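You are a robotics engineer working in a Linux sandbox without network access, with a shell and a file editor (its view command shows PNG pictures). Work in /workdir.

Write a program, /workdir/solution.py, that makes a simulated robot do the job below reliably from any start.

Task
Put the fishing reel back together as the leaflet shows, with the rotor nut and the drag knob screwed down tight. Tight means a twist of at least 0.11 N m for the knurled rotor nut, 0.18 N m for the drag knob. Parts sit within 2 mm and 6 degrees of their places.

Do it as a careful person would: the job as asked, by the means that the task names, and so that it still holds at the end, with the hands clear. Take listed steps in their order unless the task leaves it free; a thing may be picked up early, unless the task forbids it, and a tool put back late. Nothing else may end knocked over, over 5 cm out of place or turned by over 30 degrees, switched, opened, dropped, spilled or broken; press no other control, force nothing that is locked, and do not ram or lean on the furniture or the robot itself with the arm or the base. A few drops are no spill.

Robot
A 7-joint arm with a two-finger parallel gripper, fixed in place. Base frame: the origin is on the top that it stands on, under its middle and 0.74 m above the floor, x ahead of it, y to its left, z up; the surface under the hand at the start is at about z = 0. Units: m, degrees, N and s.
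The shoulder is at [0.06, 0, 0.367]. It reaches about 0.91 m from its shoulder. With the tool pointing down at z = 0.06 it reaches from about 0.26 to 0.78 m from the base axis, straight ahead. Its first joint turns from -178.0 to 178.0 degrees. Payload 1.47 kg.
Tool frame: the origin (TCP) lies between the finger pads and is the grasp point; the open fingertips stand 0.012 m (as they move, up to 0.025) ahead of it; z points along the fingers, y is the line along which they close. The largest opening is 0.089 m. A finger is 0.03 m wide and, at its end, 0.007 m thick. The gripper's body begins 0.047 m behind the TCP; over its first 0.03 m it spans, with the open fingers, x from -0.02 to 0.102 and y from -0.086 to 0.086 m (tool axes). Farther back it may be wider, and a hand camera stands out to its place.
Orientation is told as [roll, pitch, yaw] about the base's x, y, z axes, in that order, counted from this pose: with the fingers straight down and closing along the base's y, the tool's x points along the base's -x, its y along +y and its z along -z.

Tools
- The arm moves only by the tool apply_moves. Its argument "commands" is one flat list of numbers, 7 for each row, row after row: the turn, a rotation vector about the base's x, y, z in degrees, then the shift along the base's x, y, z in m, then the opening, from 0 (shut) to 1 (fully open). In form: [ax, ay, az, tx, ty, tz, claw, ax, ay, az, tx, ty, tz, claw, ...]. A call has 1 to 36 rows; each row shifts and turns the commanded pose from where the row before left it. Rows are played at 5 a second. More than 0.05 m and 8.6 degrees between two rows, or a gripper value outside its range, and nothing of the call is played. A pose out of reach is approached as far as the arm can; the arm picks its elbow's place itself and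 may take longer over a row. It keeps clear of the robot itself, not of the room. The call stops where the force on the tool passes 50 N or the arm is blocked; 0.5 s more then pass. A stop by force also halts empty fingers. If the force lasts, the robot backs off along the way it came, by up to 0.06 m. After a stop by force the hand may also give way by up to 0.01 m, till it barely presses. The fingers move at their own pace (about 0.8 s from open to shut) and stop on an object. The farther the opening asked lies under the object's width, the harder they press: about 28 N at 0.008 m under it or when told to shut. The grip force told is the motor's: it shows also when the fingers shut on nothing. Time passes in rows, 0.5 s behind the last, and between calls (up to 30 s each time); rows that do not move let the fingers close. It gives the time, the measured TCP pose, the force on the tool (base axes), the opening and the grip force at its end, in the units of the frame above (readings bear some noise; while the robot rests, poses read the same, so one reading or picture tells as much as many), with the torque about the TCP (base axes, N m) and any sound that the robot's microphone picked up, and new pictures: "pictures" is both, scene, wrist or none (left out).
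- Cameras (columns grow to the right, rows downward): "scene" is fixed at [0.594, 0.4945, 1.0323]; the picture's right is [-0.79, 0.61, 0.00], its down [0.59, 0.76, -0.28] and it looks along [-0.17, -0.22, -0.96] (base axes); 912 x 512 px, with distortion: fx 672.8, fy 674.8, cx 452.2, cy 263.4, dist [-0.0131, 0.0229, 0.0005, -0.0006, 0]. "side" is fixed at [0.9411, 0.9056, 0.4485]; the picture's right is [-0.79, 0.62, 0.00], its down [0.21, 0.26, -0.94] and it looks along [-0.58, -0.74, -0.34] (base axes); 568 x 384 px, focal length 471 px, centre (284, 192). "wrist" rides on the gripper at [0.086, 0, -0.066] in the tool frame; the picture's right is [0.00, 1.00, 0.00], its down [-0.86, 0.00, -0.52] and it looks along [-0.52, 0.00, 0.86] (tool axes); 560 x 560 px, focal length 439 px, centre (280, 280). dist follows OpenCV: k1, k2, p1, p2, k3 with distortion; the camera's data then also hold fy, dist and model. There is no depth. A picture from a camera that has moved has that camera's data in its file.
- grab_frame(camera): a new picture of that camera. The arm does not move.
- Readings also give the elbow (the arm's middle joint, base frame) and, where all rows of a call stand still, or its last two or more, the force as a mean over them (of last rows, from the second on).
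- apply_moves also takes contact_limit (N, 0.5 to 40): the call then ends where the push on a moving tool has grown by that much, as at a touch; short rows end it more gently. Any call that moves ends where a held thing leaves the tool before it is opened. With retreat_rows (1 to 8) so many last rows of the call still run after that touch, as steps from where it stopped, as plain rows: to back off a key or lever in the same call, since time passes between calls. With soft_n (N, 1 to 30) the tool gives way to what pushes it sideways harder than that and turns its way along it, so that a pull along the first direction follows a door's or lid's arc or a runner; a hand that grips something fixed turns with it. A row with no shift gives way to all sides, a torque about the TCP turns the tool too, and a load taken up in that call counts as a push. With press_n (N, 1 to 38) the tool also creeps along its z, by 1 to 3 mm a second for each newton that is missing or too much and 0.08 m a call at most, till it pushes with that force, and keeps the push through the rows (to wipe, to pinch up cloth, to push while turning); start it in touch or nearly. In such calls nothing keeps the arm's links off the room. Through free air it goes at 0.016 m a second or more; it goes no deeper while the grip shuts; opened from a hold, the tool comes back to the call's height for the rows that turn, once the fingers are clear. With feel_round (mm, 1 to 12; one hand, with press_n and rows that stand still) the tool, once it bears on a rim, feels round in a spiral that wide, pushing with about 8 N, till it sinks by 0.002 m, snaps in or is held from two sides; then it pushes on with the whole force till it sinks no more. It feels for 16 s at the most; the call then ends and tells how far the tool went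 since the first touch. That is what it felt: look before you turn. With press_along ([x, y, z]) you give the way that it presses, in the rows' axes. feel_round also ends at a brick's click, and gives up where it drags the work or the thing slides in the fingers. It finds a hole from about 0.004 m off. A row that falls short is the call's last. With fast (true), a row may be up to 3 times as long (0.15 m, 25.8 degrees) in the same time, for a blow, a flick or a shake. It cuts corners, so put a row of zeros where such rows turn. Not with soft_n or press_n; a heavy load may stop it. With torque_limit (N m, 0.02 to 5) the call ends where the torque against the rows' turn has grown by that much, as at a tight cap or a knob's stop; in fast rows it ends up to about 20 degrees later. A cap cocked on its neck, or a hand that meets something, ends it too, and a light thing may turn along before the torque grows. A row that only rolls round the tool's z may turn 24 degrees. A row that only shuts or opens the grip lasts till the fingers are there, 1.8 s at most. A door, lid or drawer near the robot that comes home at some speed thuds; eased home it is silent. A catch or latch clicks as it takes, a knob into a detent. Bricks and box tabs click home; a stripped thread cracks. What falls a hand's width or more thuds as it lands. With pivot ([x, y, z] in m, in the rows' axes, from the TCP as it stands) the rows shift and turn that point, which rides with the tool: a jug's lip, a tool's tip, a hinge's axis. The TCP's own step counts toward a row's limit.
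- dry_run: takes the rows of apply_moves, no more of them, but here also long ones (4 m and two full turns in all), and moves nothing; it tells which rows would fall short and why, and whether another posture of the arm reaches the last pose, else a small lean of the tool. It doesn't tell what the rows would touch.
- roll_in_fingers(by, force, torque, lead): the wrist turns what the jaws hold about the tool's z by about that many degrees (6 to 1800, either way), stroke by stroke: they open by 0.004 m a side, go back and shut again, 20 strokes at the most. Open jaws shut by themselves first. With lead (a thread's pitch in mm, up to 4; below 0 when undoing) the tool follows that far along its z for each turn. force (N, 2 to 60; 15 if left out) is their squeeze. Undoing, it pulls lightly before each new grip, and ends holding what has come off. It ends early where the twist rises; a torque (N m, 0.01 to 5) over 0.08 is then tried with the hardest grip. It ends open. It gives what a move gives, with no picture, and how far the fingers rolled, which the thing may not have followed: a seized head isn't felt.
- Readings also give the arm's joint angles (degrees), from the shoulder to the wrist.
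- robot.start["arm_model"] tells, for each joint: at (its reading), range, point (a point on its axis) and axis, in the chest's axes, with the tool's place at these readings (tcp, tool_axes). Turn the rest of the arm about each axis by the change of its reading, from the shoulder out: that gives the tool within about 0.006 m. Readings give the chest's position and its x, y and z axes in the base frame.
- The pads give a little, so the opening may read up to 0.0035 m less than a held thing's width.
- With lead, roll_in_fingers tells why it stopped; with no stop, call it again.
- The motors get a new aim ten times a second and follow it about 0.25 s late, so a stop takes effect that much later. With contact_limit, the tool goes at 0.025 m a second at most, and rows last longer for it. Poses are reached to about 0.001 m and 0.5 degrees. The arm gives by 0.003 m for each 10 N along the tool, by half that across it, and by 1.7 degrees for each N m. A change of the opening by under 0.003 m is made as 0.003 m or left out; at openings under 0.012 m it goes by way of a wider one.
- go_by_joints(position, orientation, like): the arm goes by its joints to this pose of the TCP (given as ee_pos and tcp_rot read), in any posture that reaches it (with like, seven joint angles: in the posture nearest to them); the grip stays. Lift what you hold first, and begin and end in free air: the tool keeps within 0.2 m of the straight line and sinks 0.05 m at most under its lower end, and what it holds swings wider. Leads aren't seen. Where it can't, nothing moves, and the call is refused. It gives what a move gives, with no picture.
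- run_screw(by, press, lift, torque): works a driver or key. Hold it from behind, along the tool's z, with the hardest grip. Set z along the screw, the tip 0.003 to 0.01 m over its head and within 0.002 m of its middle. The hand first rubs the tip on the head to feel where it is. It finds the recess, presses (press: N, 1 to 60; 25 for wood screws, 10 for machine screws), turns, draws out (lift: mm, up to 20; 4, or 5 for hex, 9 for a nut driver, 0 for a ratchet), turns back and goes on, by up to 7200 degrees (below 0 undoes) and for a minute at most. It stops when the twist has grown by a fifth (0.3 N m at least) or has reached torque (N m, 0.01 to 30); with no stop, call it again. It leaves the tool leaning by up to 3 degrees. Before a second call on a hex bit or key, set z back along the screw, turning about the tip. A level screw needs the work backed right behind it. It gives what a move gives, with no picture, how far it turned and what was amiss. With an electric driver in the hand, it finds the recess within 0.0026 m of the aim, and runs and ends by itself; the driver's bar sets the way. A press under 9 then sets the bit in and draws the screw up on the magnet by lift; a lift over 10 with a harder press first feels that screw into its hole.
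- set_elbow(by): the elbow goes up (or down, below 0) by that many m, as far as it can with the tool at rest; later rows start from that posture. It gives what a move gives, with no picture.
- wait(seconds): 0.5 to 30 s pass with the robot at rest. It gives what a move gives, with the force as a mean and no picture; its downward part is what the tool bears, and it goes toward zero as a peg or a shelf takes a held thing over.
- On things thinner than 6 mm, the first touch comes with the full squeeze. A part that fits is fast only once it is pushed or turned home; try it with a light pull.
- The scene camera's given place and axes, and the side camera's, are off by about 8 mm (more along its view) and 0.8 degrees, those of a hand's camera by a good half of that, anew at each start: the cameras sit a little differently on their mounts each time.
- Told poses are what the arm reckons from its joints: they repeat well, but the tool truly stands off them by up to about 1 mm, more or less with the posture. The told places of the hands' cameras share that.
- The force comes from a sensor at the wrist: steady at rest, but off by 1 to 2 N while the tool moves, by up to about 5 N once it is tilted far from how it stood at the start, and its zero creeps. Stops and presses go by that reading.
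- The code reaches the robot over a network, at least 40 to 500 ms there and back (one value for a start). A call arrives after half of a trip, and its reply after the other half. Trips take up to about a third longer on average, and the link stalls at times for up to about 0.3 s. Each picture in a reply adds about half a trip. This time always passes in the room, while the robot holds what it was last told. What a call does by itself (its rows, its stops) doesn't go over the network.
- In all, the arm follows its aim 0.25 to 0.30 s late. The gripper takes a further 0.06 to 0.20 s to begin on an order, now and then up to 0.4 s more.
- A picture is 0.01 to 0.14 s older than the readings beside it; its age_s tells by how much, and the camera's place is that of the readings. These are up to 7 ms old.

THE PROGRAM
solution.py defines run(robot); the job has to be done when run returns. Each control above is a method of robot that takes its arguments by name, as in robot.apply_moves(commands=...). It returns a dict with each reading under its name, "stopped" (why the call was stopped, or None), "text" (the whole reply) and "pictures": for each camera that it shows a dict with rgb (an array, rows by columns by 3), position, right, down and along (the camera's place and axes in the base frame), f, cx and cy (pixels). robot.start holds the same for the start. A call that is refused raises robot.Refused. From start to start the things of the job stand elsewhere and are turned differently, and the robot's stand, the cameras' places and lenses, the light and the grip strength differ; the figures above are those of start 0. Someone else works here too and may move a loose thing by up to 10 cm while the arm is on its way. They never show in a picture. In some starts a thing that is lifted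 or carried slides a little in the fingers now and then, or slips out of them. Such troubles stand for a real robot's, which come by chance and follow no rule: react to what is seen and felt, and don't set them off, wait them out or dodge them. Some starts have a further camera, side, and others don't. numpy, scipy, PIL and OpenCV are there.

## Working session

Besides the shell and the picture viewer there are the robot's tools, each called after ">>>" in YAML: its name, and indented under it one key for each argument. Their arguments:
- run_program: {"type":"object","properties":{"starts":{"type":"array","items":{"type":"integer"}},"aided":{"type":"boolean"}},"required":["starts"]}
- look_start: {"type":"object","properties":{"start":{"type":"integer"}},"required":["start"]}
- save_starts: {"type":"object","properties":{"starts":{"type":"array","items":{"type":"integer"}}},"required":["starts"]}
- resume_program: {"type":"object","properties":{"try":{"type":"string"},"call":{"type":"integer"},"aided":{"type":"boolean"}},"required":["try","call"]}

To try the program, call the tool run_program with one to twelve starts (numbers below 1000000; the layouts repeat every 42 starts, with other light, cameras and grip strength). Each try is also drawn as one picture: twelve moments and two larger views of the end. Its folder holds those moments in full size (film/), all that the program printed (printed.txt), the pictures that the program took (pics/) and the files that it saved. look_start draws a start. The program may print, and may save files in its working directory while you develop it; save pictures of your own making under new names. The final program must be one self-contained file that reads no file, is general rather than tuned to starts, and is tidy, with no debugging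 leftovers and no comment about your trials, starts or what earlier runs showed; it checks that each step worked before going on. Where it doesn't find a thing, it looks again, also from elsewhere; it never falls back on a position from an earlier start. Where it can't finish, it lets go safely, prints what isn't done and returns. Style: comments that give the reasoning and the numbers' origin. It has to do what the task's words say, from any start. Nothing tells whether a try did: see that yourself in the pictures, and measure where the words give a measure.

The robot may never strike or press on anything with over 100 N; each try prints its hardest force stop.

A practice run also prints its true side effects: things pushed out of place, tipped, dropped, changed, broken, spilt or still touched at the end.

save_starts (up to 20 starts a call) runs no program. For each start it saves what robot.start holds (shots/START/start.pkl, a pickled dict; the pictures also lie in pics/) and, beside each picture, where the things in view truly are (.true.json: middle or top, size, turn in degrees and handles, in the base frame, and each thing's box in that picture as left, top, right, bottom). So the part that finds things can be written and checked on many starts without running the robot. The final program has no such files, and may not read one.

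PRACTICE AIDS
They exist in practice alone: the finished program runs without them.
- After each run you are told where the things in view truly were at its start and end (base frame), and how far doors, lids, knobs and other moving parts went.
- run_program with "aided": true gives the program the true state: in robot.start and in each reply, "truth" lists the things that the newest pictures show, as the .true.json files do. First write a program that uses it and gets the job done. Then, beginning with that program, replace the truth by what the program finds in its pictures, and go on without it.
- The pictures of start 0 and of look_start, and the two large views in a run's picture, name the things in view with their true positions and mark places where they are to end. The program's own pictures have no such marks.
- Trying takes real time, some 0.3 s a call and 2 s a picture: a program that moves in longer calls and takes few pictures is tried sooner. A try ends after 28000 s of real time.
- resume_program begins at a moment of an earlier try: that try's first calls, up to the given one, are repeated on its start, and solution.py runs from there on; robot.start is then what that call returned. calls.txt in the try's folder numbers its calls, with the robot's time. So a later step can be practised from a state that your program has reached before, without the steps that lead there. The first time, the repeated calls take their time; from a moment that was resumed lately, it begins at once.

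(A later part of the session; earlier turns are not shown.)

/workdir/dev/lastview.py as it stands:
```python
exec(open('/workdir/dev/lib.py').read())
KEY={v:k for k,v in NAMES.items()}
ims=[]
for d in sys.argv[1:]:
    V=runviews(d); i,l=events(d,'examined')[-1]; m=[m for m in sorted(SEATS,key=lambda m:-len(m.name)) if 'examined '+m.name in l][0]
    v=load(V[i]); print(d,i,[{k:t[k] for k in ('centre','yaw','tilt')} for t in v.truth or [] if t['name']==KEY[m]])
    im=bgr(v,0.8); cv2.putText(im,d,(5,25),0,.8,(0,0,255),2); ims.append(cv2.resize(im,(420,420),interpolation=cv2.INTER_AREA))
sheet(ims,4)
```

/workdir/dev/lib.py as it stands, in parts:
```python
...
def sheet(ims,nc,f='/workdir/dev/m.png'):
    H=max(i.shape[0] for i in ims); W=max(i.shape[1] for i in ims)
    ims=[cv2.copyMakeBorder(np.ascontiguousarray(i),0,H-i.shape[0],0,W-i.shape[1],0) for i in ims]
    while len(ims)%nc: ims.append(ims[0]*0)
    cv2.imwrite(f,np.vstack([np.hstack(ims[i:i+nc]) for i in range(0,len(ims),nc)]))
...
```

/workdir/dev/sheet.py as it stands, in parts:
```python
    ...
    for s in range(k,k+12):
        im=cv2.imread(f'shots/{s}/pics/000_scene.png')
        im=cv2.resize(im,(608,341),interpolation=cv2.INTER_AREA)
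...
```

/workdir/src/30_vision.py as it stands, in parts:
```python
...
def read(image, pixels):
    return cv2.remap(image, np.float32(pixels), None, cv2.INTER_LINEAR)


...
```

```bash
cd /workdir && grep -v -e ' notice ' -e ' turned ' -e ' stroke ' -e TEXT runs/032_start174/log.txt | sed -n '/===== spool/,$p' | cut -c1-190 | head -120
```

```text
 459.1 ===== spool
 459.1 plan spool <329.4 146.5 -0.0 y0.0> <329.4 146.5 40.2 y-180.0 lean 0.0> 0 [2.846e-32 -2.324e-16 1] True False
 464.0 LOOK 32 <330.0 146.8 149.8 y-180.3 lean 0.2> [16 -10 13 162 5 28 25]
 471.1 down spool None <329.5 146.5 40.5 y-180.3 lean 0.1> <328.4 146.3 40.2 y-180.0 lean 0.0> [-0.2 -0.6 0.1]
 472.7 gripped 0.0575 27.6 [-0.5 -0.4 0.3]
 479.4 !!! INJECTED spool <381.9 177.3 189.9 y-162.8 lean 0.1>
 479.4 !!! TROUBLE injected drop <381.9 177.3 189.9 y-162.8 lean 0.1> 0.046
 480.8 hunt spool [380.6 176.6 0] 0.32
 486.0 LOOK 33 <381.2 180.4 222.5 y-90.9 lean 20.0> [29 -14 -7 153 29 36 -90]
 492.1 LOOK 34 <269.1 64.4 143.2 y-38.5 lean 20.0> [25 -16 -21 167 12 43 -146]
 498.3 LOOK 35 <297.8 103.7 127.8 y-156.2 lean 19.7> [22 -0 2 154 0 46 -0]
 498.3 examined spool 2 0.7999 <241.6 81.2 45.2 y0.0 lean 0.0> [241.6 81.2 22.69]
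 498.3 plan spool <241.6 81.2 45.2 y0.0 lean 0.0> <242.8 83.4 38.0 y-120.0 lean 16.0> 1 [0.1378 0.2387 0.9613] False False
 505.6 LOOK 36 <258.8 110.1 143.4 y-119.8 lean 16.2> [28 -13 7 165 -8 44 -20]
 512.7 down spool None <243.4 83.6 37.6 y-119.8 lean 16.2> <242.8 83.4 38.0 y-120.0 lean 16.0> [-0.2 -0.6 -0.3]
 514.3 gripped 0.0575 28.5 [-0.1 -0.5 0.4]
 528.6 set down spool <599.7 265.3 30.4 y-68.8 lean 88.2> <602.8 258.5 33.2 y-245.7 lean 72.2> stopped in row 15: the force on the tool changed by as much as was asked; the commanded pose no
 534.1 hunt spool [599.7 265.3 30.41] 0.32
 539.9 LOOK 37 <603.3 266.8 253.6 y-153.5 lean 20.2> [1 20 26 113 -17 29 11]
 544.9 LOOK 38 <598.2 239.3 143.8 y-155.9 lean 20.1> [5 30 17 118 -28 14 21]
 551.1 LOOK 39 <594.8 259.9 142.8 y-35.8 lean 0.0> [-10 48 46 95 -40 55 -94]
 551.1 examined spool 2 0.7771 <604.7 267.5 29.1 y-66.1 lean 88.5> [613.8 247 28.55]
 551.1 plan spool <604.7 267.5 29.6 y-66.1 lean 88.5> <619.6 234.4 35.8 y-246.1 lean 32.0> 0 [0.2357 -0.4752 0.8477] True False
 559.7 straightened <594.7 260.0 320.3 y-36.0 lean 0.1> [25 25 2 85 -1 70 -118]
 568.1 LOOK 40 <645.1 182.5 128.8 y-246.1 lean 32.1> [20 53 -20 76 48 74 50]
 574.9 down spool None <619.9 234.7 35.9 y-246.1 lean 32.1> <619.6 234.4 35.8 y-246.1 lean 32.0> [-0.3 -0.7 -0.2]
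 576.4 gripped 0.058 27.3 [-0.3 -0.8 0]
 578.4 !!! TROUBLE stopped in row 7: the held thing left the tool; the commanded pose is now the measured one <634.7 204.5 88.7 y-246.1 lean 31.9> 0.046
 579.8 hunt spool [619.5 237.8 0] 0.32
 585.4 LOOK 41 <623.4 239.0 222.1 y-157.1 lean 20.2> [43 24 -20 113 18 26 -12]
 589.9 LOOK 42 <612.8 248.1 143.3 y-156.0 lean 19.9> [39 32 -14 114 22 15 -16]
 596.1 LOOK 43 <609.0 268.8 142.9 y-35.6 lean 0.2> [19 40 8 92 -8 49 -114]
 596.1 examined spool 2 0.7929 <621.0 278.6 28.6 y-74.6 lean 90.0> [627 256.9 28.64]
 596.1 plan spool <621.0 278.6 29.0 y-74.6 lean 90.0> <630.7 243.6 35.9 y-74.6 lean 32.0> 0 [0.1406 -0.5109 0.848] True False
 602.5 LOOK 44 <646.9 186.8 129.2 y-74.6 lean 32.1> [-4 48 16 86 25 55 -114]
 609.2 down spool None <631.1 243.5 34.9 y-74.6 lean 32.1> <630.7 243.6 35.9 y-74.6 lean 32.0> [-0.2 -0.9 -0.4]
 610.8 gripped 0.058 28.3 [-0.2 -0.9 0]
 619.8 LOOK 45 <433.4 206.4 223.0 y-147.6 lean 57.9> [36 50 -10 69 2 119 -6]
 619.8 in hand spool 0 -> [-0 -0 -0] [-0 -0 -0]
 634.9 slid spool 5 None <427.8 203.4 118.8 y-147.7 tilt 0.2> <427.1 203.2 118.5 y-147.8> [-0.6 -0.7 2.3] 0.058
 639.6 LOOK 46 <432.8 206.4 213.0 y-147.7 lean 58.0> [36 51 -9 70 2 118 -6]
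 639.6 on shaft spool [0.63 0.41 0.37 0.37 0.24] 0.6315 0.6338 <427.1 203.3 101.4 y-147.8>
 639.6 ===== fibre washer
 639.6 plan fibre washer <694.6 374.3 18.0 y22.3> <695.4 368.1 41.5 y-82.7 lean 16.0> 0 [0.03481 -0.2734 0.9613] True False
 646.1 LOOK 47 <699.7 337.7 147.1 y-82.8 lean 15.9> [19 63 9 52 8 61 -78]
 653.0 down fibre washer None <695.6 367.9 41.3 y-82.8 lean 16.2> <695.4 368.4 41.5 y-82.7 lean 16.0> [-0.3 -1 -0.2]
 654.6 gripped 0.0239 27.4 [-0.3 -1 0]
 663.4 !!! INJECTED fibre washer <526.7 259.2 95.0 y-123.2 lean 13.7>
 663.4 !!! TROUBLE injected drop <526.7 259.2 95.0 y-123.2 lean 13.7> 0.0129
 664.6 hunt fibre washer [529.4 263.5 0] 0.32
 668.6 LOOK 48 <532.7 265.0 222.5 y-150.3 lean 19.9> [45 12 -15 129 8 20 -6]
 672.4 LOOK 49 <522.7 264.0 121.0 y-149.9 lean 19.8> [37 25 -5 131 17 4 -14]
 678.6 LOOK 50 <518.4 284.3 115.3 y-29.8 lean 0.2> [17 32 16 112 -13 38 -109]
 678.6 examined fibre washer 2 0.9917 <537.2 273.2 -0.5 y0.0> [537.2 273.2 0.9727]
 678.6 plan fibre washer <537.2 273.2 0.0 y0.0> <537.2 273.2 27.0 y-150.0 lean 0.0> 0 [-1.192e-16 2.064e-16 1] True True
 687.4 LOOK 51 <537.3 273.3 136.5 y-149.5 lean 0.2> [37 30 -8 109 6 41 -5]
 694.5 down fibre washer stopped in row 25: the force on the tool changed by as much as was asked; the commanded pose now lies on the row's line, as far along as the <537.9 273.6 24.5 y-149.
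 697.1 gripped 0.0232 27.5 [0.1 -0.9 1]
 704.6 LOOK 52 <427.8 203.0 194.6 y-147.5 lean 0.2> [39 3 -10 138 0 40 -4]
 704.6 in hand fibre washer 0 -> [0.3 -0.1 0.1] [-0 -0 0]
 708.2 slid fibre washer 5 None <427.2 203.2 146.5 y2.5 tilt 0.2> <427.1 203.2 147.5 y2.2> [-0.6 -0.7 0.7] 0.0232
 711.9 LOOK 53 <427.7 202.5 200.8 y-147.5 lean 0.2> [39 2 -10 137 0 41 -4]
 711.9 on shaft fibre washer [0.74 0.52 0.44 0.42 0.34] 0.4616 0.7414 <427.1 203.2 134.7 y2.2>
 711.9 ===== steel washer
 711.9 plan steel washer <742.9 393.9 18.0 y22.3> <741.6 384.3 43.0 y-97.7 lean 48.0> 0 [-0.1002 -0.7364 0.6691] True False
 718.9 LOOK 54 <730.8 303.4 116.5 y-97.5 lean 47.8> [4 63 17 69 47 43 -106]
 725.7 down steel washer None <741.6 383.9 42.5 y-97.5 lean 47.7> <741.4 384.1 43.0 y-97.7 lean 48.0> [-0.3 -1.2 -0.2]
 727.3 gripped 0.0237 25.3 [-0.3 -1.3 -0.1]
 737.2 !!! INJECTED steel washer <529.0 245.9 107.4 y-115.8 lean 0.3>
 737.2 !!! TROUBLE injected drop <529.0 245.9 107.4 y-115.8 lean 0.3> 0.0124
 738.4 hunt steel washer [524 235.2 0] 0.32
 742.7 LOOK 55 <526.9 237.5 222.3 y-152.9 lean 19.7> [62 10 -35 133 16 20 -12]
 747.5 LOOK 56 <461.7 237.3 130.4 y-149.4 lean 0.4> [62 22 -31 128 21 34 -15]
 752.6 LOOK 57 <407.8 284.1 112.7 y-87.5 lean 20.3> [69 29 -25 120 -4 48 -44]
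 752.6 examined steel washer 2 0.5399 <403.8 229.6 -6.6 y-80.6 tilt 47.0> [404.4 228.6 -5.623]
 752.6 hunt steel washer [437.5 -37.1 4.683] 0.25
 762.1 LOOK 58 <427.4 -35.2 158.8 y-185.2 lean 19.6> [35 -6 -50 164 -36 1 26]
 768.6 straightened <427.5 -35.9 319.6 y-185.6 lean 0.3> [-5 -19 -1 137 -0 61 0]
 773.9 LOOK 59 <353.9 -151.7 128.2 y-84.8 lean 20.2> [-7 8 -28 145 28 44 -153]
 784.5 LOOK 60 <309.4 -169.9 120.0 y29.5 lean 0.1> [-13 -3 -22 163 -4 20 119]
 784.5 examined steel washer 2 0.4654 <316.4 -172.7 11.0 y158.7 tilt 35.3> [316.1 -171.9 12.18]
 784.5 hunt steel washer [476.7 -3.322 4.683] 0.25
 792.3 LOOK 61 <466.9 -3.4 158.4 y-180.5 lean 20.1> [8 1 -7 158 4 0 -3]
 792.3 hunt steel washer [436.3 408.6 4.683] 0.25
 800.2 LOOK 62 <430.0 400.9 158.5 y-132.7 lean 19.8> [41 21 5 129 -7 10 5]
 804.5 LOOK 63 <311.5 411.7 121.1 y-121.4 lean 20.0> [55 19 1 142 -13 -1 11]
 810.8 LOOK 64 <244.0 395.7 119.9 y2.5 lean 0.2> [22 22 41 135 -28 32 -97]
 810.8 examined steel washer 2 0.3821 <314.4 429.0 -0.0 y0.0> [314.4 429 1.454]
 818.5 straightened <244.0 395.5 319.8 y2.5 lean 0.3> [61 -6 4 125 0 61 -118]
 824.7 LOOK 65 <487.7 527.3 116.1 y-129.1 lean 19.9> [62 46 -12 94 20 21 -13]
 830.9 LOOK 66 <425.7 513.4 120.2 y-7.3 lean 0.1> [46 46 10 85 -10 49 -112]
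 830.9 examined steel washer 2 0.3233 <445.1 512.3 4.7 y-30.1 tilt 22.0> [445.6 512 6.104]
 838.0 LOOK 67 <412.6 586.4 116.2 y-120.9 lean 20.1> [68 47 -10 93 17 21 -12]
 838.0 hunt steel washer [342.5 149.9 -0.02494] 0.32
 845.5 LOOK 68 <343.0 153.4 221.9 y-92.1 lean 20.2> [26 -24 -7 162 27 37 -89]
 854.3 LOOK 69 <174.6 317.6 120.5 y-109.8 lean 20.0> [79 2 -10 171 -4 -13 3]
 860.8 LOOK 70 <115.2 307.9 119.9 y16.0 lean 0.1> [89 -1 -9 161 -1 20 -116]
 860.8 examined steel washer 2 0.3558 <96.5 291.2 -0.0 y0.0> [96.47 291.2 1.481]
 860.8 hunt steel washer [511.7 256.4 -0.02494] 0.32
 869.6 LOOK 71 <514.4 258.0 222.6 y-150.4 lean 20.0> [66 10 -36 133 16 19 -12]
 869.6 hunt steel washer [347.2 330.1 -0.02494] 0.32
 874.8 straightened <515.0 257.9 319.9 y-150.4 lean 0.1> [30 11 -0 105 -0 64 0]
 879.2 LOOK 72 <349.8 332.7 222.2 y-130.9 lean 19.9> [40 -5 10 150 3 15 -2]
 884.8 LOOK 73 <487.8 220.2 130.0 y-152.9 lean 0.2> [27 21 0 126 -0 33 0]
 884.8 examined steel washer 1 0.5799 <414.3 227.6 12.0 y-67.1 tilt 22.0> [414.5 227 13.37]
 891.5 LOOK 74 <415.6 479.1 120.6 y-126.7 lean 20.0> [48 33 4 117 -11 10 8]
 897.8 LOOK 75 <356.7 469.0 120.0 y-4.2 lean 0.3> [25 39 36 107 -32 44 -97]
 897.8 examined steel washer 2 0.3153 <388.0 476.8 0.0 y0.0> [388 476.8 1.512]
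 897.8 hunt steel washer [341.9 -106.8 4.683] 0.25
 906.4 straightened <357.0 469.0 320.2 y-4.2 lean 0.1> [56 17 2 97 -1 66 -118]
 917.5 LOOK 76 <334.1 -113.0 158.4 y-140.5 lean 19.9> [5 -20 -39 169 18 21 -89]
 917.5 hunt steel washer [226.5 -41.26 -0.02494] 0.36
 922.3 straightened <393.2 -137.4 319.9 y-140.8 lean 0.1> [-21 -21 -1 139 -0 62 -61]
 926.8 LOOK 77 <323.4 -66.2 241.7 y-193.8 lean 0.0> [-25 -35 12 162 8 52 -7]
 934.2 LOOK 78 <291.0 24.6 138.6 y-50.2 lean 19.9> [12 -12 -17 165 16 42 -148]
 942.2 LOOK 79 <82.0 291.5 116.3 y-217.5 lean 19.9> [41 6 51 153 -31 41 157]
 947.6 straightened <87.3 358.4 319.9 y-217.5 lean 0.0> [84 -21 2 139 1 62 123]
 953.7 LOOK 80 <43.0 274.5 119.8 y-86.6 lean 0.3> [105 -8 -12 168 -5 20 3]
 953.7 examined steel washer 2 0.3286 <-2.2 229.5 -0.1 y-0.0> [-2.248 229.5 1.429]
 953.7 hunt steel washer [734.3 278.3 -0.02494] 0.36
```

```bash
cd /workdir && ls runs/032_start174 runs/032_start174/film; cat runs/032_start174/printed.txt | tail -30 | cut -c1-300
```

```text
runs/032_start174:
calls.txt
film
film.png
log.txt
pics
printed.txt
solution.py
views.pkl

runs/032_start174/film:
00_0s.png
01_29s.png
02_90s.png
03_130s.png
04_194s.png
05_252s.png
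06_358s.png
07_448s.png
08_631s.png
09_755s.png
10_948s.png
11_1046s.png
Trying again: injected drop.
Trying again: injected drop.
Trying again: injected drop.
Trying again: injected drop.
Trying again: stopped in row 7: the held thing left the tool; the commanded pose is now the measured one.
Trying again: injected drop.
Trying again: injected drop.
Stopped: the steel washer is not to be seen. Not done: steel washer, drag knob.
```

View /workdir/runs/032_start174/film.png

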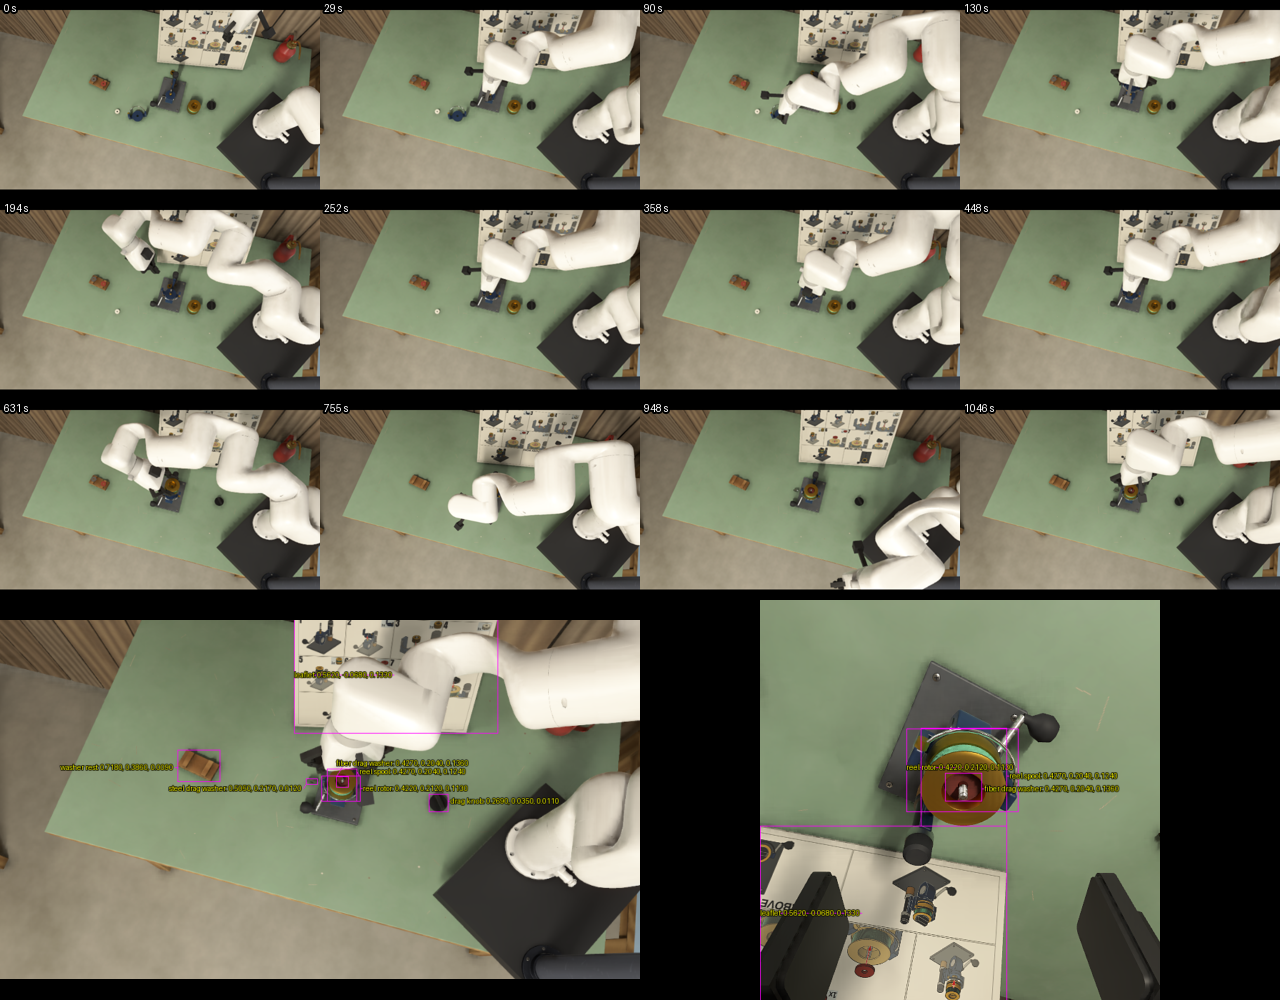

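```bash
cd /workdir && cat dev/lib.py dev/moved.py; python3 dev/moved.py runs/032_start174 | cut -c1-220 | tail -30; cat shots/0/pics/*scene*.true.json | head -c 3000
```

```text
import glob,json,pickle,sys,os,time
for _f in sorted(glob.glob('/workdir/src/*.py')): exec(compile(open(_f).read(),_f,'exec'))
np.set_printoptions(precision=4,suppress=True,linewidth=170)
def pic(f):
    j=json.load(open(f[:-4]+'.json')); j['rgb']=cv2.imread(f)[:,:,::-1].copy(); return j
def start(s): return pickle.load(open(f'/workdir/shots/{s}/start.pkl','rb'))
def sheet(ims,nc,f='/workdir/dev/m.png'):
    H=max(i.shape[0] for i in ims); W=max(i.shape[1] for i in ims)
    ims=[cv2.copyMakeBorder(np.ascontiguousarray(i),0,H-i.shape[0],0,W-i.shape[1],0) for i in ims]
    while len(ims)%nc: ims.append(ims[0]*0)
    cv2.imwrite(f,np.vstack([np.hstack(ims[i:i+nc]) for i in range(0,len(ims),nc)]))
NAMES={'reel rotor':ROTOR,'click gear':GEAR,'reel spool':SPOOL,'fiber drag washer':FIBRE,'steel drag washer':STEEL,'knurled rotor nut':NUT,'drag knob':KNOB,'washer rest':REST,'leaflet':LEAFLET}
def true_pose(t):
    m=NAMES[t['name']]; c=np.array(t['centre'],float); c[2]=t['foot_top_z'][0]; y=t['yaw']
    if m is ROTOR: y-=90; c-=about_z(y)[:,0]*0.007
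    if m is LEAFLET: y-=90; c+=about_z(y)[:,0]*0.0965
    return m,upright(c,y)
def truth(s):
    t={}
    for ss in (s%42, s%42+42):
      for c in ('scene','wrist','side'):
        try:
            for x in json.load(open(f'/workdir/shots/{ss}/pics/000_{c}.true.json'))['things']:
                if x['name'] in NAMES: m,p=true_pose(x); t.setdefault(m,p)
        except FileNotFoundError as e: pass
    if FIBRE in t and STEEL in t and REST not in t:
        t[REST]=upright((t[FIBRE].p+t[STEEL].p)*[.5,.5,0],t[FIBRE].yaw)
    return t
def draw(im,v,m,p,col=(255,0,255),z=1,o=(0,0)):
    for s in m.solids:
        import copy
        s=copy.copy(s)
        if isinstance(s,Rod): P=np.linspace(s.a,s.a+s.span,5)
        else: s.sharp='tbh' if getattr(s,'bore',1) else 'tb'; P=s.edges(p.into(v.camera.p))[0]
        for u in (v.project(p.out(P))-o)*z:
            if np.abs(u).max()<5000: cv2.circle(im,tuple((u*16).astype(int)),8,col,-1,cv2.LINE_AA,4)
def bgr(v,g=1.0): return np.ascontiguousarray((255*(v.rgb/255)**g).astype(np.uint8)[:,:,::-1])
_s=start(0); _v=View(_s['pictures']['wrist']); CAM_IN_TOOL=tool_at(_s['ee_pos'],0).inverse()@_v.told
def wview(f,mount=Pose(),w=FULL):
    v=View(pic(f),mount); v.tool=v.told@CAM_IN_TOOL.inverse(); v.screens=[(finger_screen(w),v.tool)]; v.name=f; return v
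def over(v,m,p,around=[],size=None,z=2,g=0.7):
    P,uv,n=outline(v,m,p,around); im=bgr(v,g)
    if size is None: o=np.zeros(2); S=v.size
    else: o=(v.project(p.out(m.middle))-size).round(); S=np.array([2*size]*2)
    im=cv2.warpAffine(im,np.array([[z,0,-o[0]*z],[0,z,-o[1]*z]],float),tuple(int(x*z) for x in S),flags=cv2.INTER_CUBIC)
    for u in (uv-o)*z: cv2.circle(im,tuple((u*16).astype(int)),14,(255,0,255),-1,cv2.LINE_AA,4)
    return im
def fm(m): return f'{(m.p*1000).round(2)} {np.degrees(rotvec_of(m.R)).round(2)}'
MODELS={m.name:m for m in (STAND,REEL,LEAFLET,REST,*SEATS)}
def runviews(d):
    d=d if d.startswith('/') else '/workdir/runs/'+d
    V=pickle.load(open(d+'/views.pkl','rb')); fs=sorted(glob.glob(d+'/pics/*_wrist.json')); out=[]
    pos=np.array([json.load(open(f))['position'] for f in fs]); k=1
    for x in V:
        c=[i for i in range(k,len(fs)) if norm(pos[i]-x['told'][0])<3e-4]
        k=c[0]+1; out.append(dict(x,file=fs[c[0]][:-5]+'.png'))
    return out
def load(x):
    v=View(pic(x['file']),Pose(*x['mount']),[(finger_screen(x['width']),Pose(*x['tool']))]); v.tool=Pose(*x['tool']); v.width=x['width']
    v.places={MODELS[k]:Pose(*p) for k,p in x['places'].items()}; v.truth=x.get('truth'); v.t=x['t']; return v
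def events(d,key):
    """(view index, line) of log lines holding key"""
    out=[]; i=-1
    for l in open(f'/workdir/runs/{d}/log.txt'):
        w=l.split()
        if len(w)>2 and w[1]=='LOOK': i=int(w[2])
        if key in l: out.append((i,l.rstrip()))
    return out
exec(open('/workdir/dev/lib.py').read())
for d in sys.argv[1:]:
    V=pickle.load(open(d+'/views.pkl','rb')); last={}; out=[]
    for x in V:
        T=x['truth']; T=T['wrist']['things'] if isinstance(T,dict) and 'wrist' in T else T
        for t in T or []:
            c=np.array(t['centre']); n=t['name']
            if n in last and norm(c-last[n][1])>0.003 and c[2]<0.06: out.append(f"{n} t{last[n][0]:.0f}-{x['t']:.0f} {norm(c-last[n][1])*1000:.0f}mm -> {c}")
            last[n]=(x['t'],c)
    print(d[5:],out)
    print('    ',[l.split('in hand ')[1].split()[0]+l.split('->')[1].rstrip()[:24]+'..'+l.split()[-2] for l in open(d+'/log.txt') if 'in hand' in l and 'True' in l])
032_start174 ['reel rotor t54-74 13mm -> [0.479 0.342 0.021]', 'knurled rotor nut t151-172 76mm -> [0.477 0.156 0.014]', 'knurled rotor nut t183-219 28mm -> [0.499 0.173 0.014]', 'click gear t394-415 122mm -> [0.526 0.29
     []
{"time_s": 0.0, "things": [{"name": "reel rotor", "centre": [0.507, 0.344, 0.021], "size": [0.082, 0.062, 0.043], "yaw": 81.0, "tilt": 0, "foot_top_z": [0.0, 0.043], "box": [407, 314, 450, 370]}, {"name": "click gear", "centre": [0.675, 0.376, 0.004], "size": [0.022, 0.022, 0.008], "yaw": 101.0, "tilt": 0, "foot_top_z": [0.0, 0.008], "box": [342, 426, 359, 441]}, {"name": "reel spool", "centre": [0.138, 0.258, 0.023], "size": [0.058, 0.058, 0.045], "yaw": -60.0, "tilt": 0, "foot_top_z": [0.0, 0.045], "box": [557, 142, 598, 186]}, {"name": "fiber drag washer", "centre": [0.642, 0.132, 0.02], "size": [0.025, 0.025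, 0.003], "yaw": -156.0, "tilt": 0, "foot_top_z": [0.018, 0.021], "box": [265, 282, 282, 297]}, {"name": "steel drag washer", "centre": [0.69, 0.153, 0.02], "size": [0.025, 0.025, 0.003], "yaw": -156.0, "tilt": 0, "foot_top_z": [0.018, 0.021], "box": [247, 311, 264, 327]}, {"name": "knurled rotor nut", "centre": [0.57, 0.108, 0.006], "size": [0.021, 0.021, 0.011], "yaw": -123.0, "tilt": 0, "foot_top_z": [0.0, 0.011], "box": [298, 245, 313, 260]}, {"name": "drag knob", "centre": [0.37, 0.201, 0.011], "size": [0.042, 0.042, 0.022], "yaw": 40.0, "tilt": 0, "foot_top_z": [0.0, 0.022], "box": [429, 210, 456, 236]}, {"name": "leaflet", "centre": [0.627, -0.05, 0.133], "size": [0.42, 0.193, 0.265], "yaw": -175.0, "tilt": 0, "foot_top_z": [0.0, 0.265], "box": [-17, 9, 359, 330]}]}
```

```bash
cd /workdir && ls shots | wc -l && python3 - <<'E'
exec(open('/workdir/dev/lib.py').read())
ims=[]
for s in range(42):
    im=cv2.imread(f'shots/{s}/pics/000_scene.png'); im=cv2.resize(im,(320,180),interpolation=cv2.INTER_AREA); cv2.putText(im,str(s),(3,170),0,.6,(0,0,255),2); ims.append(im)
sheet(ims,6)
E
tail -32 runs/032_start174/log.txt | grep -v notice | cut -c1-150
```

```text
60
 917.5 LOOK 76 <334.1 -113.0 158.4 y-140.5 lean 19.9> [5 -20 -39 169 18 21 -89]
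 917.5 hunt steel washer [226.5 -41.26 -0.02494] 0.36
 922.3 straightened <393.2 -137.4 319.9 y-140.8 lean 0.1> [-21 -21 -1 139 -0 62 -61]
 926.8 LOOK 77 <323.4 -66.2 241.7 y-193.8 lean 0.0> [-25 -35 12 162 8 52 -7]
 934.2 LOOK 78 <291.0 24.6 138.6 y-50.2 lean 19.9> [12 -12 -17 165 16 42 -148]
 942.2 LOOK 79 <82.0 291.5 116.3 y-217.5 lean 19.9> [41 6 51 153 -31 41 157]
 947.6 straightened <87.3 358.4 319.9 y-217.5 lean 0.0> [84 -21 2 139 1 62 123]
 953.7 LOOK 80 <43.0 274.5 119.8 y-86.6 lean 0.3> [105 -8 -12 168 -5 20 3]
 953.7 examined steel washer 2 0.3286 <-2.2 229.5 -0.1 y-0.0> [-2.248 229.5 1.429]
 953.7 hunt steel washer [734.3 278.3 -0.02494] 0.36
 968.4 LOOK 81 <744.7 282.6 261.7 y-157.6 lean 19.7> [43 49 -32 69 31 50 -15]
 968.4 hunt steel washer [601.1 489.9 -0.02494] 0.36
 974.0 LOOK 82 <609.5 497.2 261.8 y-137.9 lean 20.0> [60 48 -28 70 26 48 -13]
 974.0 hunt steel washer [14.88 -174.4 -0.02494] 0.36
1001.7 LOOK 83 <86.7 -244.1 241.8 y-224.4 lean 0.1> [-25 -70 -55 162 -52 81 5]
1008.4 straightened <97.9 -358.0 320.3 y-224.4 lean 0.1> [-84 -21 -0 139 -0 62 -39]
1012.6 LOOK 84 <55.5 -381.6 120.8 y89.4 lean 20.0> [-91 8 1 162 4 -10 -3]
1018.6 LOOK 85 <48.9 -356.8 119.8 y-154.9 lean 0.1> [-119 6 26 152 -6 22 -112]
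1018.6 examined steel washer 2 0.3596 <29.8 -368.9 -0.1 y-0.0> [29.82 -368.9 1.414]
1021.1 LOOK 86 <48.9 -356.8 119.8 y-154.9 lean 0.1> [-119 6 26 152 -6 22 -112]
1021.1 on shaft steel washer [0 -0.05 -0.05 -0.05 -0.05] 0 0 <427.1 203.2 137.5 y122.2>
1033.2 LOOK 87 <427.0 215.6 237.1 y-91.0 lean 0.2> [-57 -17 86 133 22 50 -75]
1033.2 on shaft steel washer [0.55 0.4 0.27 0.36 0.25] -0.6122 0.552 <427.3 203.3 134.9 y122.2>
1038.9 straightened <427.6 215.5 319.8 y-90.9 lean 0.2> [29 -8 2 127 0 61 -59]
1042.9 LOOK 88 <416.2 209.2 237.4 y-31.1 lean 0.1> [31 -3 -1 137 -0 47 -118]
1042.9 on shaft steel washer [0.55 0.44 0.33 0.36 0.26] -0.5781 0.5503 <427.0 203.3 135.0 y122.2>
1042.9 !!! GIVE UP the steel washer is not to be seen
1045.5 END real 1352 cpu 144.9
NoneType: None
```

View /workdir/dev/m.png

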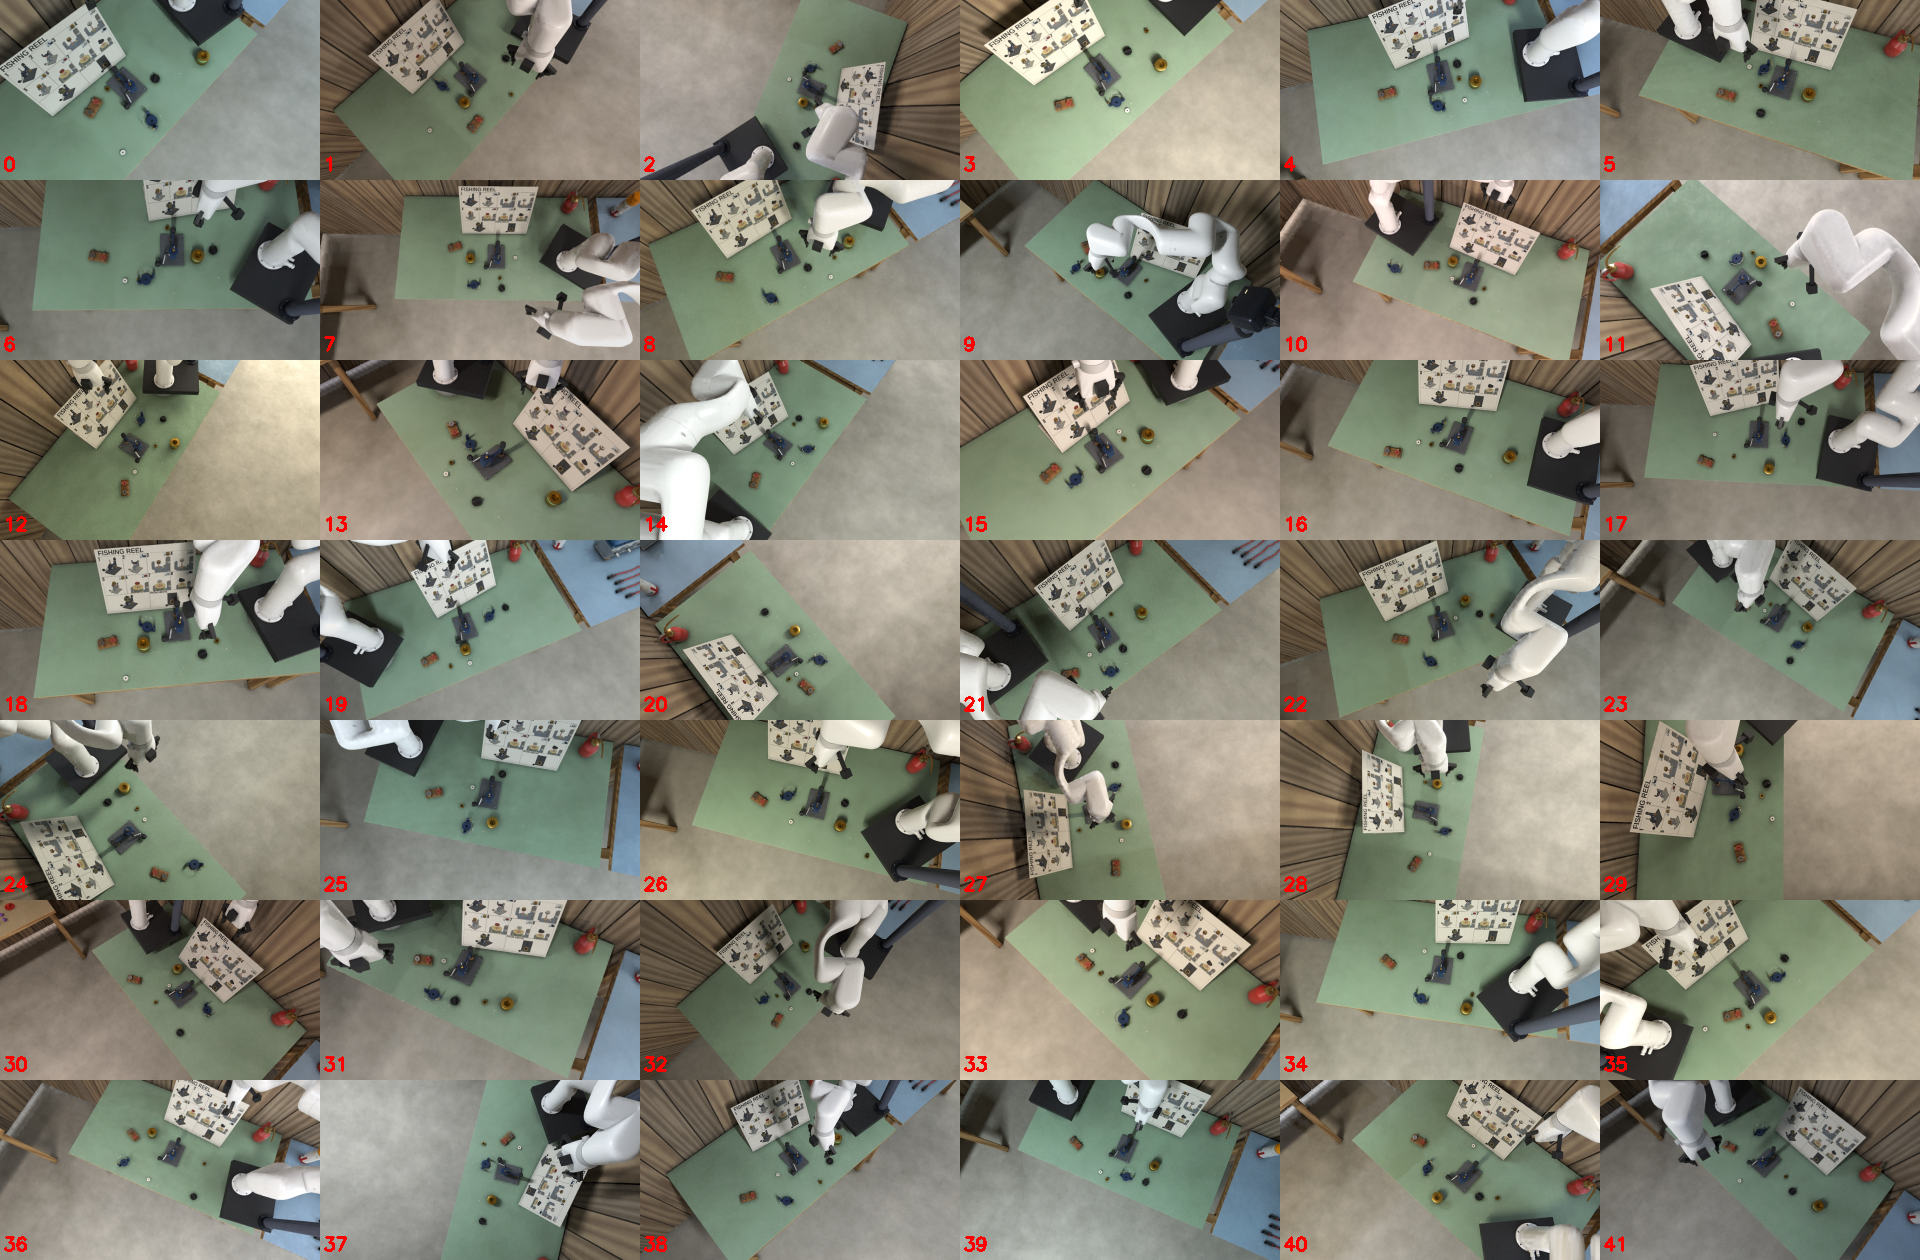

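```bash
cd /workdir && for s in 158 170; do grep -v -e ' notice ' -e ' turned ' -e ' stroke ' -e TEXT -e LOOK runs/032_start$s/log.txt | sed -n '/===== click/,$p' | sed 's/stopped in row [0-9]*: the force on the tool changed by as much as was asked; the commanded pose now lies on the row.s line, as far along as the/TOUCH/' | cut -c1-170 | head -32; grep calibrated runs/032_start$s/log.txt; echo; done
```

```text
 343.7 ===== click gear
 343.7 plan click gear <578.4 -99.5 -0.0 y-0.0> <578.4 -99.5 26.6 y-195.0 lean 0.0> 0 [-8.154e-17 -3.043e-16 1] True False
 356.5 down click gear None <579.2 -99.2 27.2 y-195.0 lean 0.5> <578.8 -99.6 26.6 y-195.0 lean 0.0> [0.3 -0.2 0.1]
 357.9 gripped 0.0204 27.8 [0 -0.3 0.1]
 363.7 SOUND heard: thud
 363.7 !!! INJECTED click gear <523.5 -145.0 169.4 y-199.4 lean 0.2>
 363.7 !!! TROUBLE injected drop <523.5 -145.0 169.4 y-199.4 lean 0.2> 0.0092
 364.9 hunt click gear [523.3 -145 0] 0.32
 384.3 examined click gear 2 0.3661 <703.8 33.1 20.8 y-88.7 tilt 71.8> [703.2 29.38 22.02]
 397.4 examined click gear 2 0.3717 <656.1 37.6 -9.8 y-58.7 tilt 72.4> [655.5 33.86 -8.625]
 410.3 examined click gear 2 0.3937 <513.8 -147.1 34.2 y-44.2 lean 83.0> [516.7 -149.8 33.76]
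 410.3 hunt click gear [173.9 -371 10.7] 0.25
 427.4 straightened <171.4 -361.1 319.8 y-252.8 lean 0.3> [-68 -17 -4 136 -2 61 1]
 436.1 hunt click gear [145.6 -432.6 10.7] 0.25
 451.7 hunt click gear [422.1 -104.3 10.7] 0.25
 468.2 examined click gear 2 0.3661 <511.4 21.4 10.7 y-84.7 lean 90.0> [511.8 17.38 10.67]
 476.1 straightened <543.6 68.2 319.9 y-54.3 lean 0.1> [5 4 3 113 -0 63 -118]
 493.1 examined click gear 2 0.4951 <428.6 -138.0 10.7 y-108.8 lean 90.0> [427.3 -141.7 10.69]
 493.1 hunt click gear [367 -163.5 0.04166] 0.32
 511.7 examined click gear 2 0.3013 <503.2 22.4 17.8 y-98.1 tilt 66.3> [503.6 18.74 19.38]
 519.0 straightened <498.5 30.9 320.4 y-58.5 lean 0.1> [-5 -5 8 124 1 61 -118]
 530.2 examined click gear 2 0.4597 <486.1 -136.5 18.0 y-106.3 lean 90.0> [485 -140.3 18]
 540.4 examined click gear 2 0.4693 <482.8 -142.2 19.9 y-105.6 lean 84.8> [481.6 -146 19.57]
 540.4 hunt click gear [564.2 -196.7 0.04166] 0.32
 554.6 examined click gear 1 0.5048 <425.6 -130.0 10.7 y-185.9 lean 90.0> [421.6 -129.6 10.7]
 558.0 examined click gear 1 0.4748 <422.8 -137.3 14.3 y-21.1 tilt 6.6> [423.2 -137.1 18.29]
 558.0 hunt click gear [490.5 -32.16 0.04166] 0.32
 570.0 straightened <493.6 -32.6 319.8 y-184.2 lean 0.2> [-6 -6 2 125 0 61 -0]
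 582.0 examined click gear 2 0.3049 <403.9 85.7 -0.0 y0.0> [403.9 85.69 3.998]
 582.0 hunt click gear [126 -476.4 10.7] 0.25
 602.3 straightened <116.7 -472.8 320.4 y-202.1 lean 0.2> [-56 2 -28 116 1 62 -62]
 613.5 examined click gear 2 0.6837 <115.1 -535.1 8.9 y-25.0 lean 81.4> [118.7 -536.6 8.281]
  31.0 calibrated <465.6 -180.1 0.0 y80.5> 0.9205 <-0.3 -1.6 0.7 y0.0 tilt 0.5>

 332.0 ===== click gear
 332.0 plan click gear <417.7 301.1 -0.0 y0.0> <417.7 301.1 26.6 y-135.0 lean 0.0> 0 [-0 -0 1] True False
 344.9 down click gear None <418.3 300.3 26.3 y-135.1 lean 0.3> <417.9 300.8 26.6 y-135.0 lean 0.0> [-0.1 -0.3 -0.1]
 346.3 gripped 0.022 27.7 [-0.1 -0.3 0.2]
 351.7 !!! INJECTED click gear <444.0 268.0 152.4 y-143.6 lean 0.3>
 351.7 !!! TROUBLE injected drop <444.0 268.0 152.4 y-143.6 lean 0.3> 0.008
 352.9 hunt click gear [444.2 267.7 0] 0.32
 365.3 examined click gear 2 0.687 <484.6 224.5 14.0 y-133.3 tilt 75.3> [480.8 223.9 15.04]
 365.3 plan click gear <484.6 224.5 14.0 y-133.3 tilt 75.3> None
 365.3 !!! GIVE UP there is no way to take hold of the click gear
 376.0 END real 658.3 cpu 63.9
NoneType: None
  32.7 calibrated <483.0 204.8 0.0 y125.3> 0.8566 <0.2 -0.1 3.4 y-0.0 tilt 0.5>
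```

```bash
cd /workdir && for s in 175; do grep -v -e ' notice ' -e ' turned ' -e ' stroke ' -e TEXT -e LOOK runs/032_start$s/log.txt | sed -n '/===== rotor nut/,$p' | sed 's/stopped in row [0-9]*: the force on the tool changed by as much as was asked; the commanded pose now lies on the row.s line, as far along as the/TOUCH/' | cut -c1-170 | head -40; grep calibrated runs/032_start$s/log.txt; echo; done; python3 dev/lastview.py 032_start158 032_start170 032_start175 032_start159
```

```text
 171.9 ===== rotor nut
 171.9 plan rotor nut <342.4 -269.4 -0.0 y0.0> <342.4 -269.4 26.9 y-225.0 lean 0.0> 0 [-0 -0 1] True False
 184.5 down rotor nut None <340.8 -268.8 26.8 y-224.8 lean 0.2> <340.3 -268.9 26.9 y-225.0 lean 0.0> [0 -0.2 0]
 185.9 gripped 0.0194 27.4 [0.1 -0.2 0.3]
 193.2 !!! INJECTED rotor nut <265.7 -345.6 196.4 y-236.7 lean 0.2>
 193.2 !!! TROUBLE injected drop <265.7 -345.6 196.4 y-236.7 lean 0.2> 0.0076
 196.3 on shaft rotor nut [0.3 0.23 0.25 0.3 0.28] -0.8147 0.3033 <265.5 -345.4 122.9 y-11.8>
 200.5 on shaft rotor nut [0.27 0.25 0.28 0.31 0.24] -0.69 0.3052 <265.7 -345.3 120.9 y-11.8>
 204.8 on shaft rotor nut [0.29 0.31 0.34 0.31 0.28] -0.6926 0.3424 <265.9 -345.7 119.3 y-11.8>
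 204.8 hunt rotor nut [310.5 -464.6 10.35] 0.25
 223.7 examined rotor nut 2 0.5001 <294.1 -604.8 10.4 y-86.9 lean 90.0> [294.4 -610.3 10.42]
 238.6 examined rotor nut 2 0.5966 <290.4 -600.6 9.8 y-105.5 tilt 85.4> [294.3 -604.4 10.26]
 238.6 plan rotor nut <290.4 -600.6 10.2 y-105.5 tilt 85.4> None
 238.6 drag rotor nut <283.0 -609.3 46.3 y-188.8 lean 8.0> [0 0 0.11] [-0.04596 0.03857 0] [0 0 0.11]
 264.6 dragged <237.0 -571.1 36.3 y-188.7 lean 7.9> <237.0 -570.7 44.1 y-188.8 lean 8.0> [0.7 -1.1 2.5] None
 266.8 hunt rotor nut [258.2 -573.6 10.25] 0.32
 283.1 straightened <190.6 -392.0 320.6 y-251.5 lean 0.2> [-69 -10 -3 129 -0 61 0]
 297.2 examined rotor nut 2 0.4638 <264.1 -580.3 28.5 y-139.0 lean 90.0> [259.9 -583.9 28.51]
 311.3 examined rotor nut 2 0.4351 <295.1 -554.4 28.3 y-132.0 lean 90.0> [291.4 -558.5 28.25]
 311.3 hunt rotor nut [310.1 -465.2 10.35] 0.25
 331.3 examined rotor nut 2 0.5285 <300.7 -565.4 20.4 y-129.1 lean 85.7> [297.2 -569.7 19.99]
 345.4 examined rotor nut 2 0.4629 <288.1 -556.5 26.3 y-129.2 lean 82.3> [284.7 -560.7 25.51]
 345.4 hunt rotor nut [494.6 -302.2 10.35] 0.25
 362.2 examined rotor nut 2 0.7963 <497.2 -314.3 15.0 y24.5 tilt 89.5> [500.1 -318.9 15.03]
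 362.2 plan rotor nut <497.2 -314.3 15.0 y24.5 tilt 89.5> <505.7 -329.4 32.4 y-237.3 lean 32.2> 0 [0 0 1] True False
 370.8 straightened <501.2 -296.3 319.9 y-96.1 lean 0.1> [-33 12 -1 103 0 65 -118]
 383.8 down rotor nut None <505.7 -329.4 32.3 y-237.4 lean 32.2> <505.7 -329.4 32.4 y-237.3 lean 32.2> [0.4 0 -0.6]
 385.2 gripped 0.0194 27.9 [0.5 0 -0.4]
 394.5 in hand rotor nut 0 -> [-1.1 0.2 5] [0 3.2 -0]
 400.6 slid rotor nut 5 TOUCH <265.8 -345.7 112.6 y17.9 tilt 0.2> <265.7 -345.4 110.6 y18.1> [0.5 -0.7 0.2] 0.0194
 404.8 on shaft rotor nut [0.81 0.72 0.65 0.61 0.54] 0.8117 0.8097 <264.6 -345.7 107.7 y18.1>
 409.1 on shaft rotor nut [0.72 0.71 0.7 0.54 0.45] 0.5058 0.7194 <265.3 -345.5 113.6 y18.1>
 413.3 on shaft rotor nut [0.71 0.67 0.69 0.5 0.49] 0.4612 0.7057 <265.7 -345.7 113.4 y18.1>
 413.3 plan rotor nut <265.7 -345.4 110.1 y18.1> <265.7 -345.4 137.0 y-236.9 lean 0.0> 0 [-0 -0 1] True False
 426.0 down rotor nut None <265.8 -345.4 137.3 y-236.8 lean 0.2> <265.7 -345.4 137.0 y-236.9 lean 0.0> [0.3 -0.2 0.1]
 427.5 gripped 0.0194 26.3 [0.6 0.1 0]
 431.7 in hand rotor nut 0 -> [0.2 0.1 -2] [0 3.2 -0]
 437.7 slid rotor nut 5 TOUCH <265.2 -345.0 113.7 y18.2 tilt 0.1> <265.7 -345.4 110.1 y18.1> [0.5 0 0] 0.0191
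 441.7 on shaft rotor nut [0.52 0.6 0.65 0.48 0.46] 0.5303 0.6533 <265.7 -345.4 116.5 y18.1>
 445.9 on shaft rotor nut [0.72 0.71 0.72 0.5 0.49] 0.5396 0.7248 <265.3 -345.4 113.7 y18.1>
  33.8 calibrated <265.7 -345.4 0.1 y33.1> 0.7934 <-1.2 3.3 8.8 y-0.0 tilt 1.2>

032_start158 209 [{'centre': [-0.049, 0.449, -0.736], 'yaw': 32.0, 'tilt': 180}]
032_start170 25 []
032_start175 37 [{'centre': [0.5, -0.32, 0.01], 'yaw': -147.0, 'tilt': 90}]
032_start159 57 [{'centre': [0.11, 0.464, 0.01], 'yaw': -32.0, 'tilt': 0}]
```

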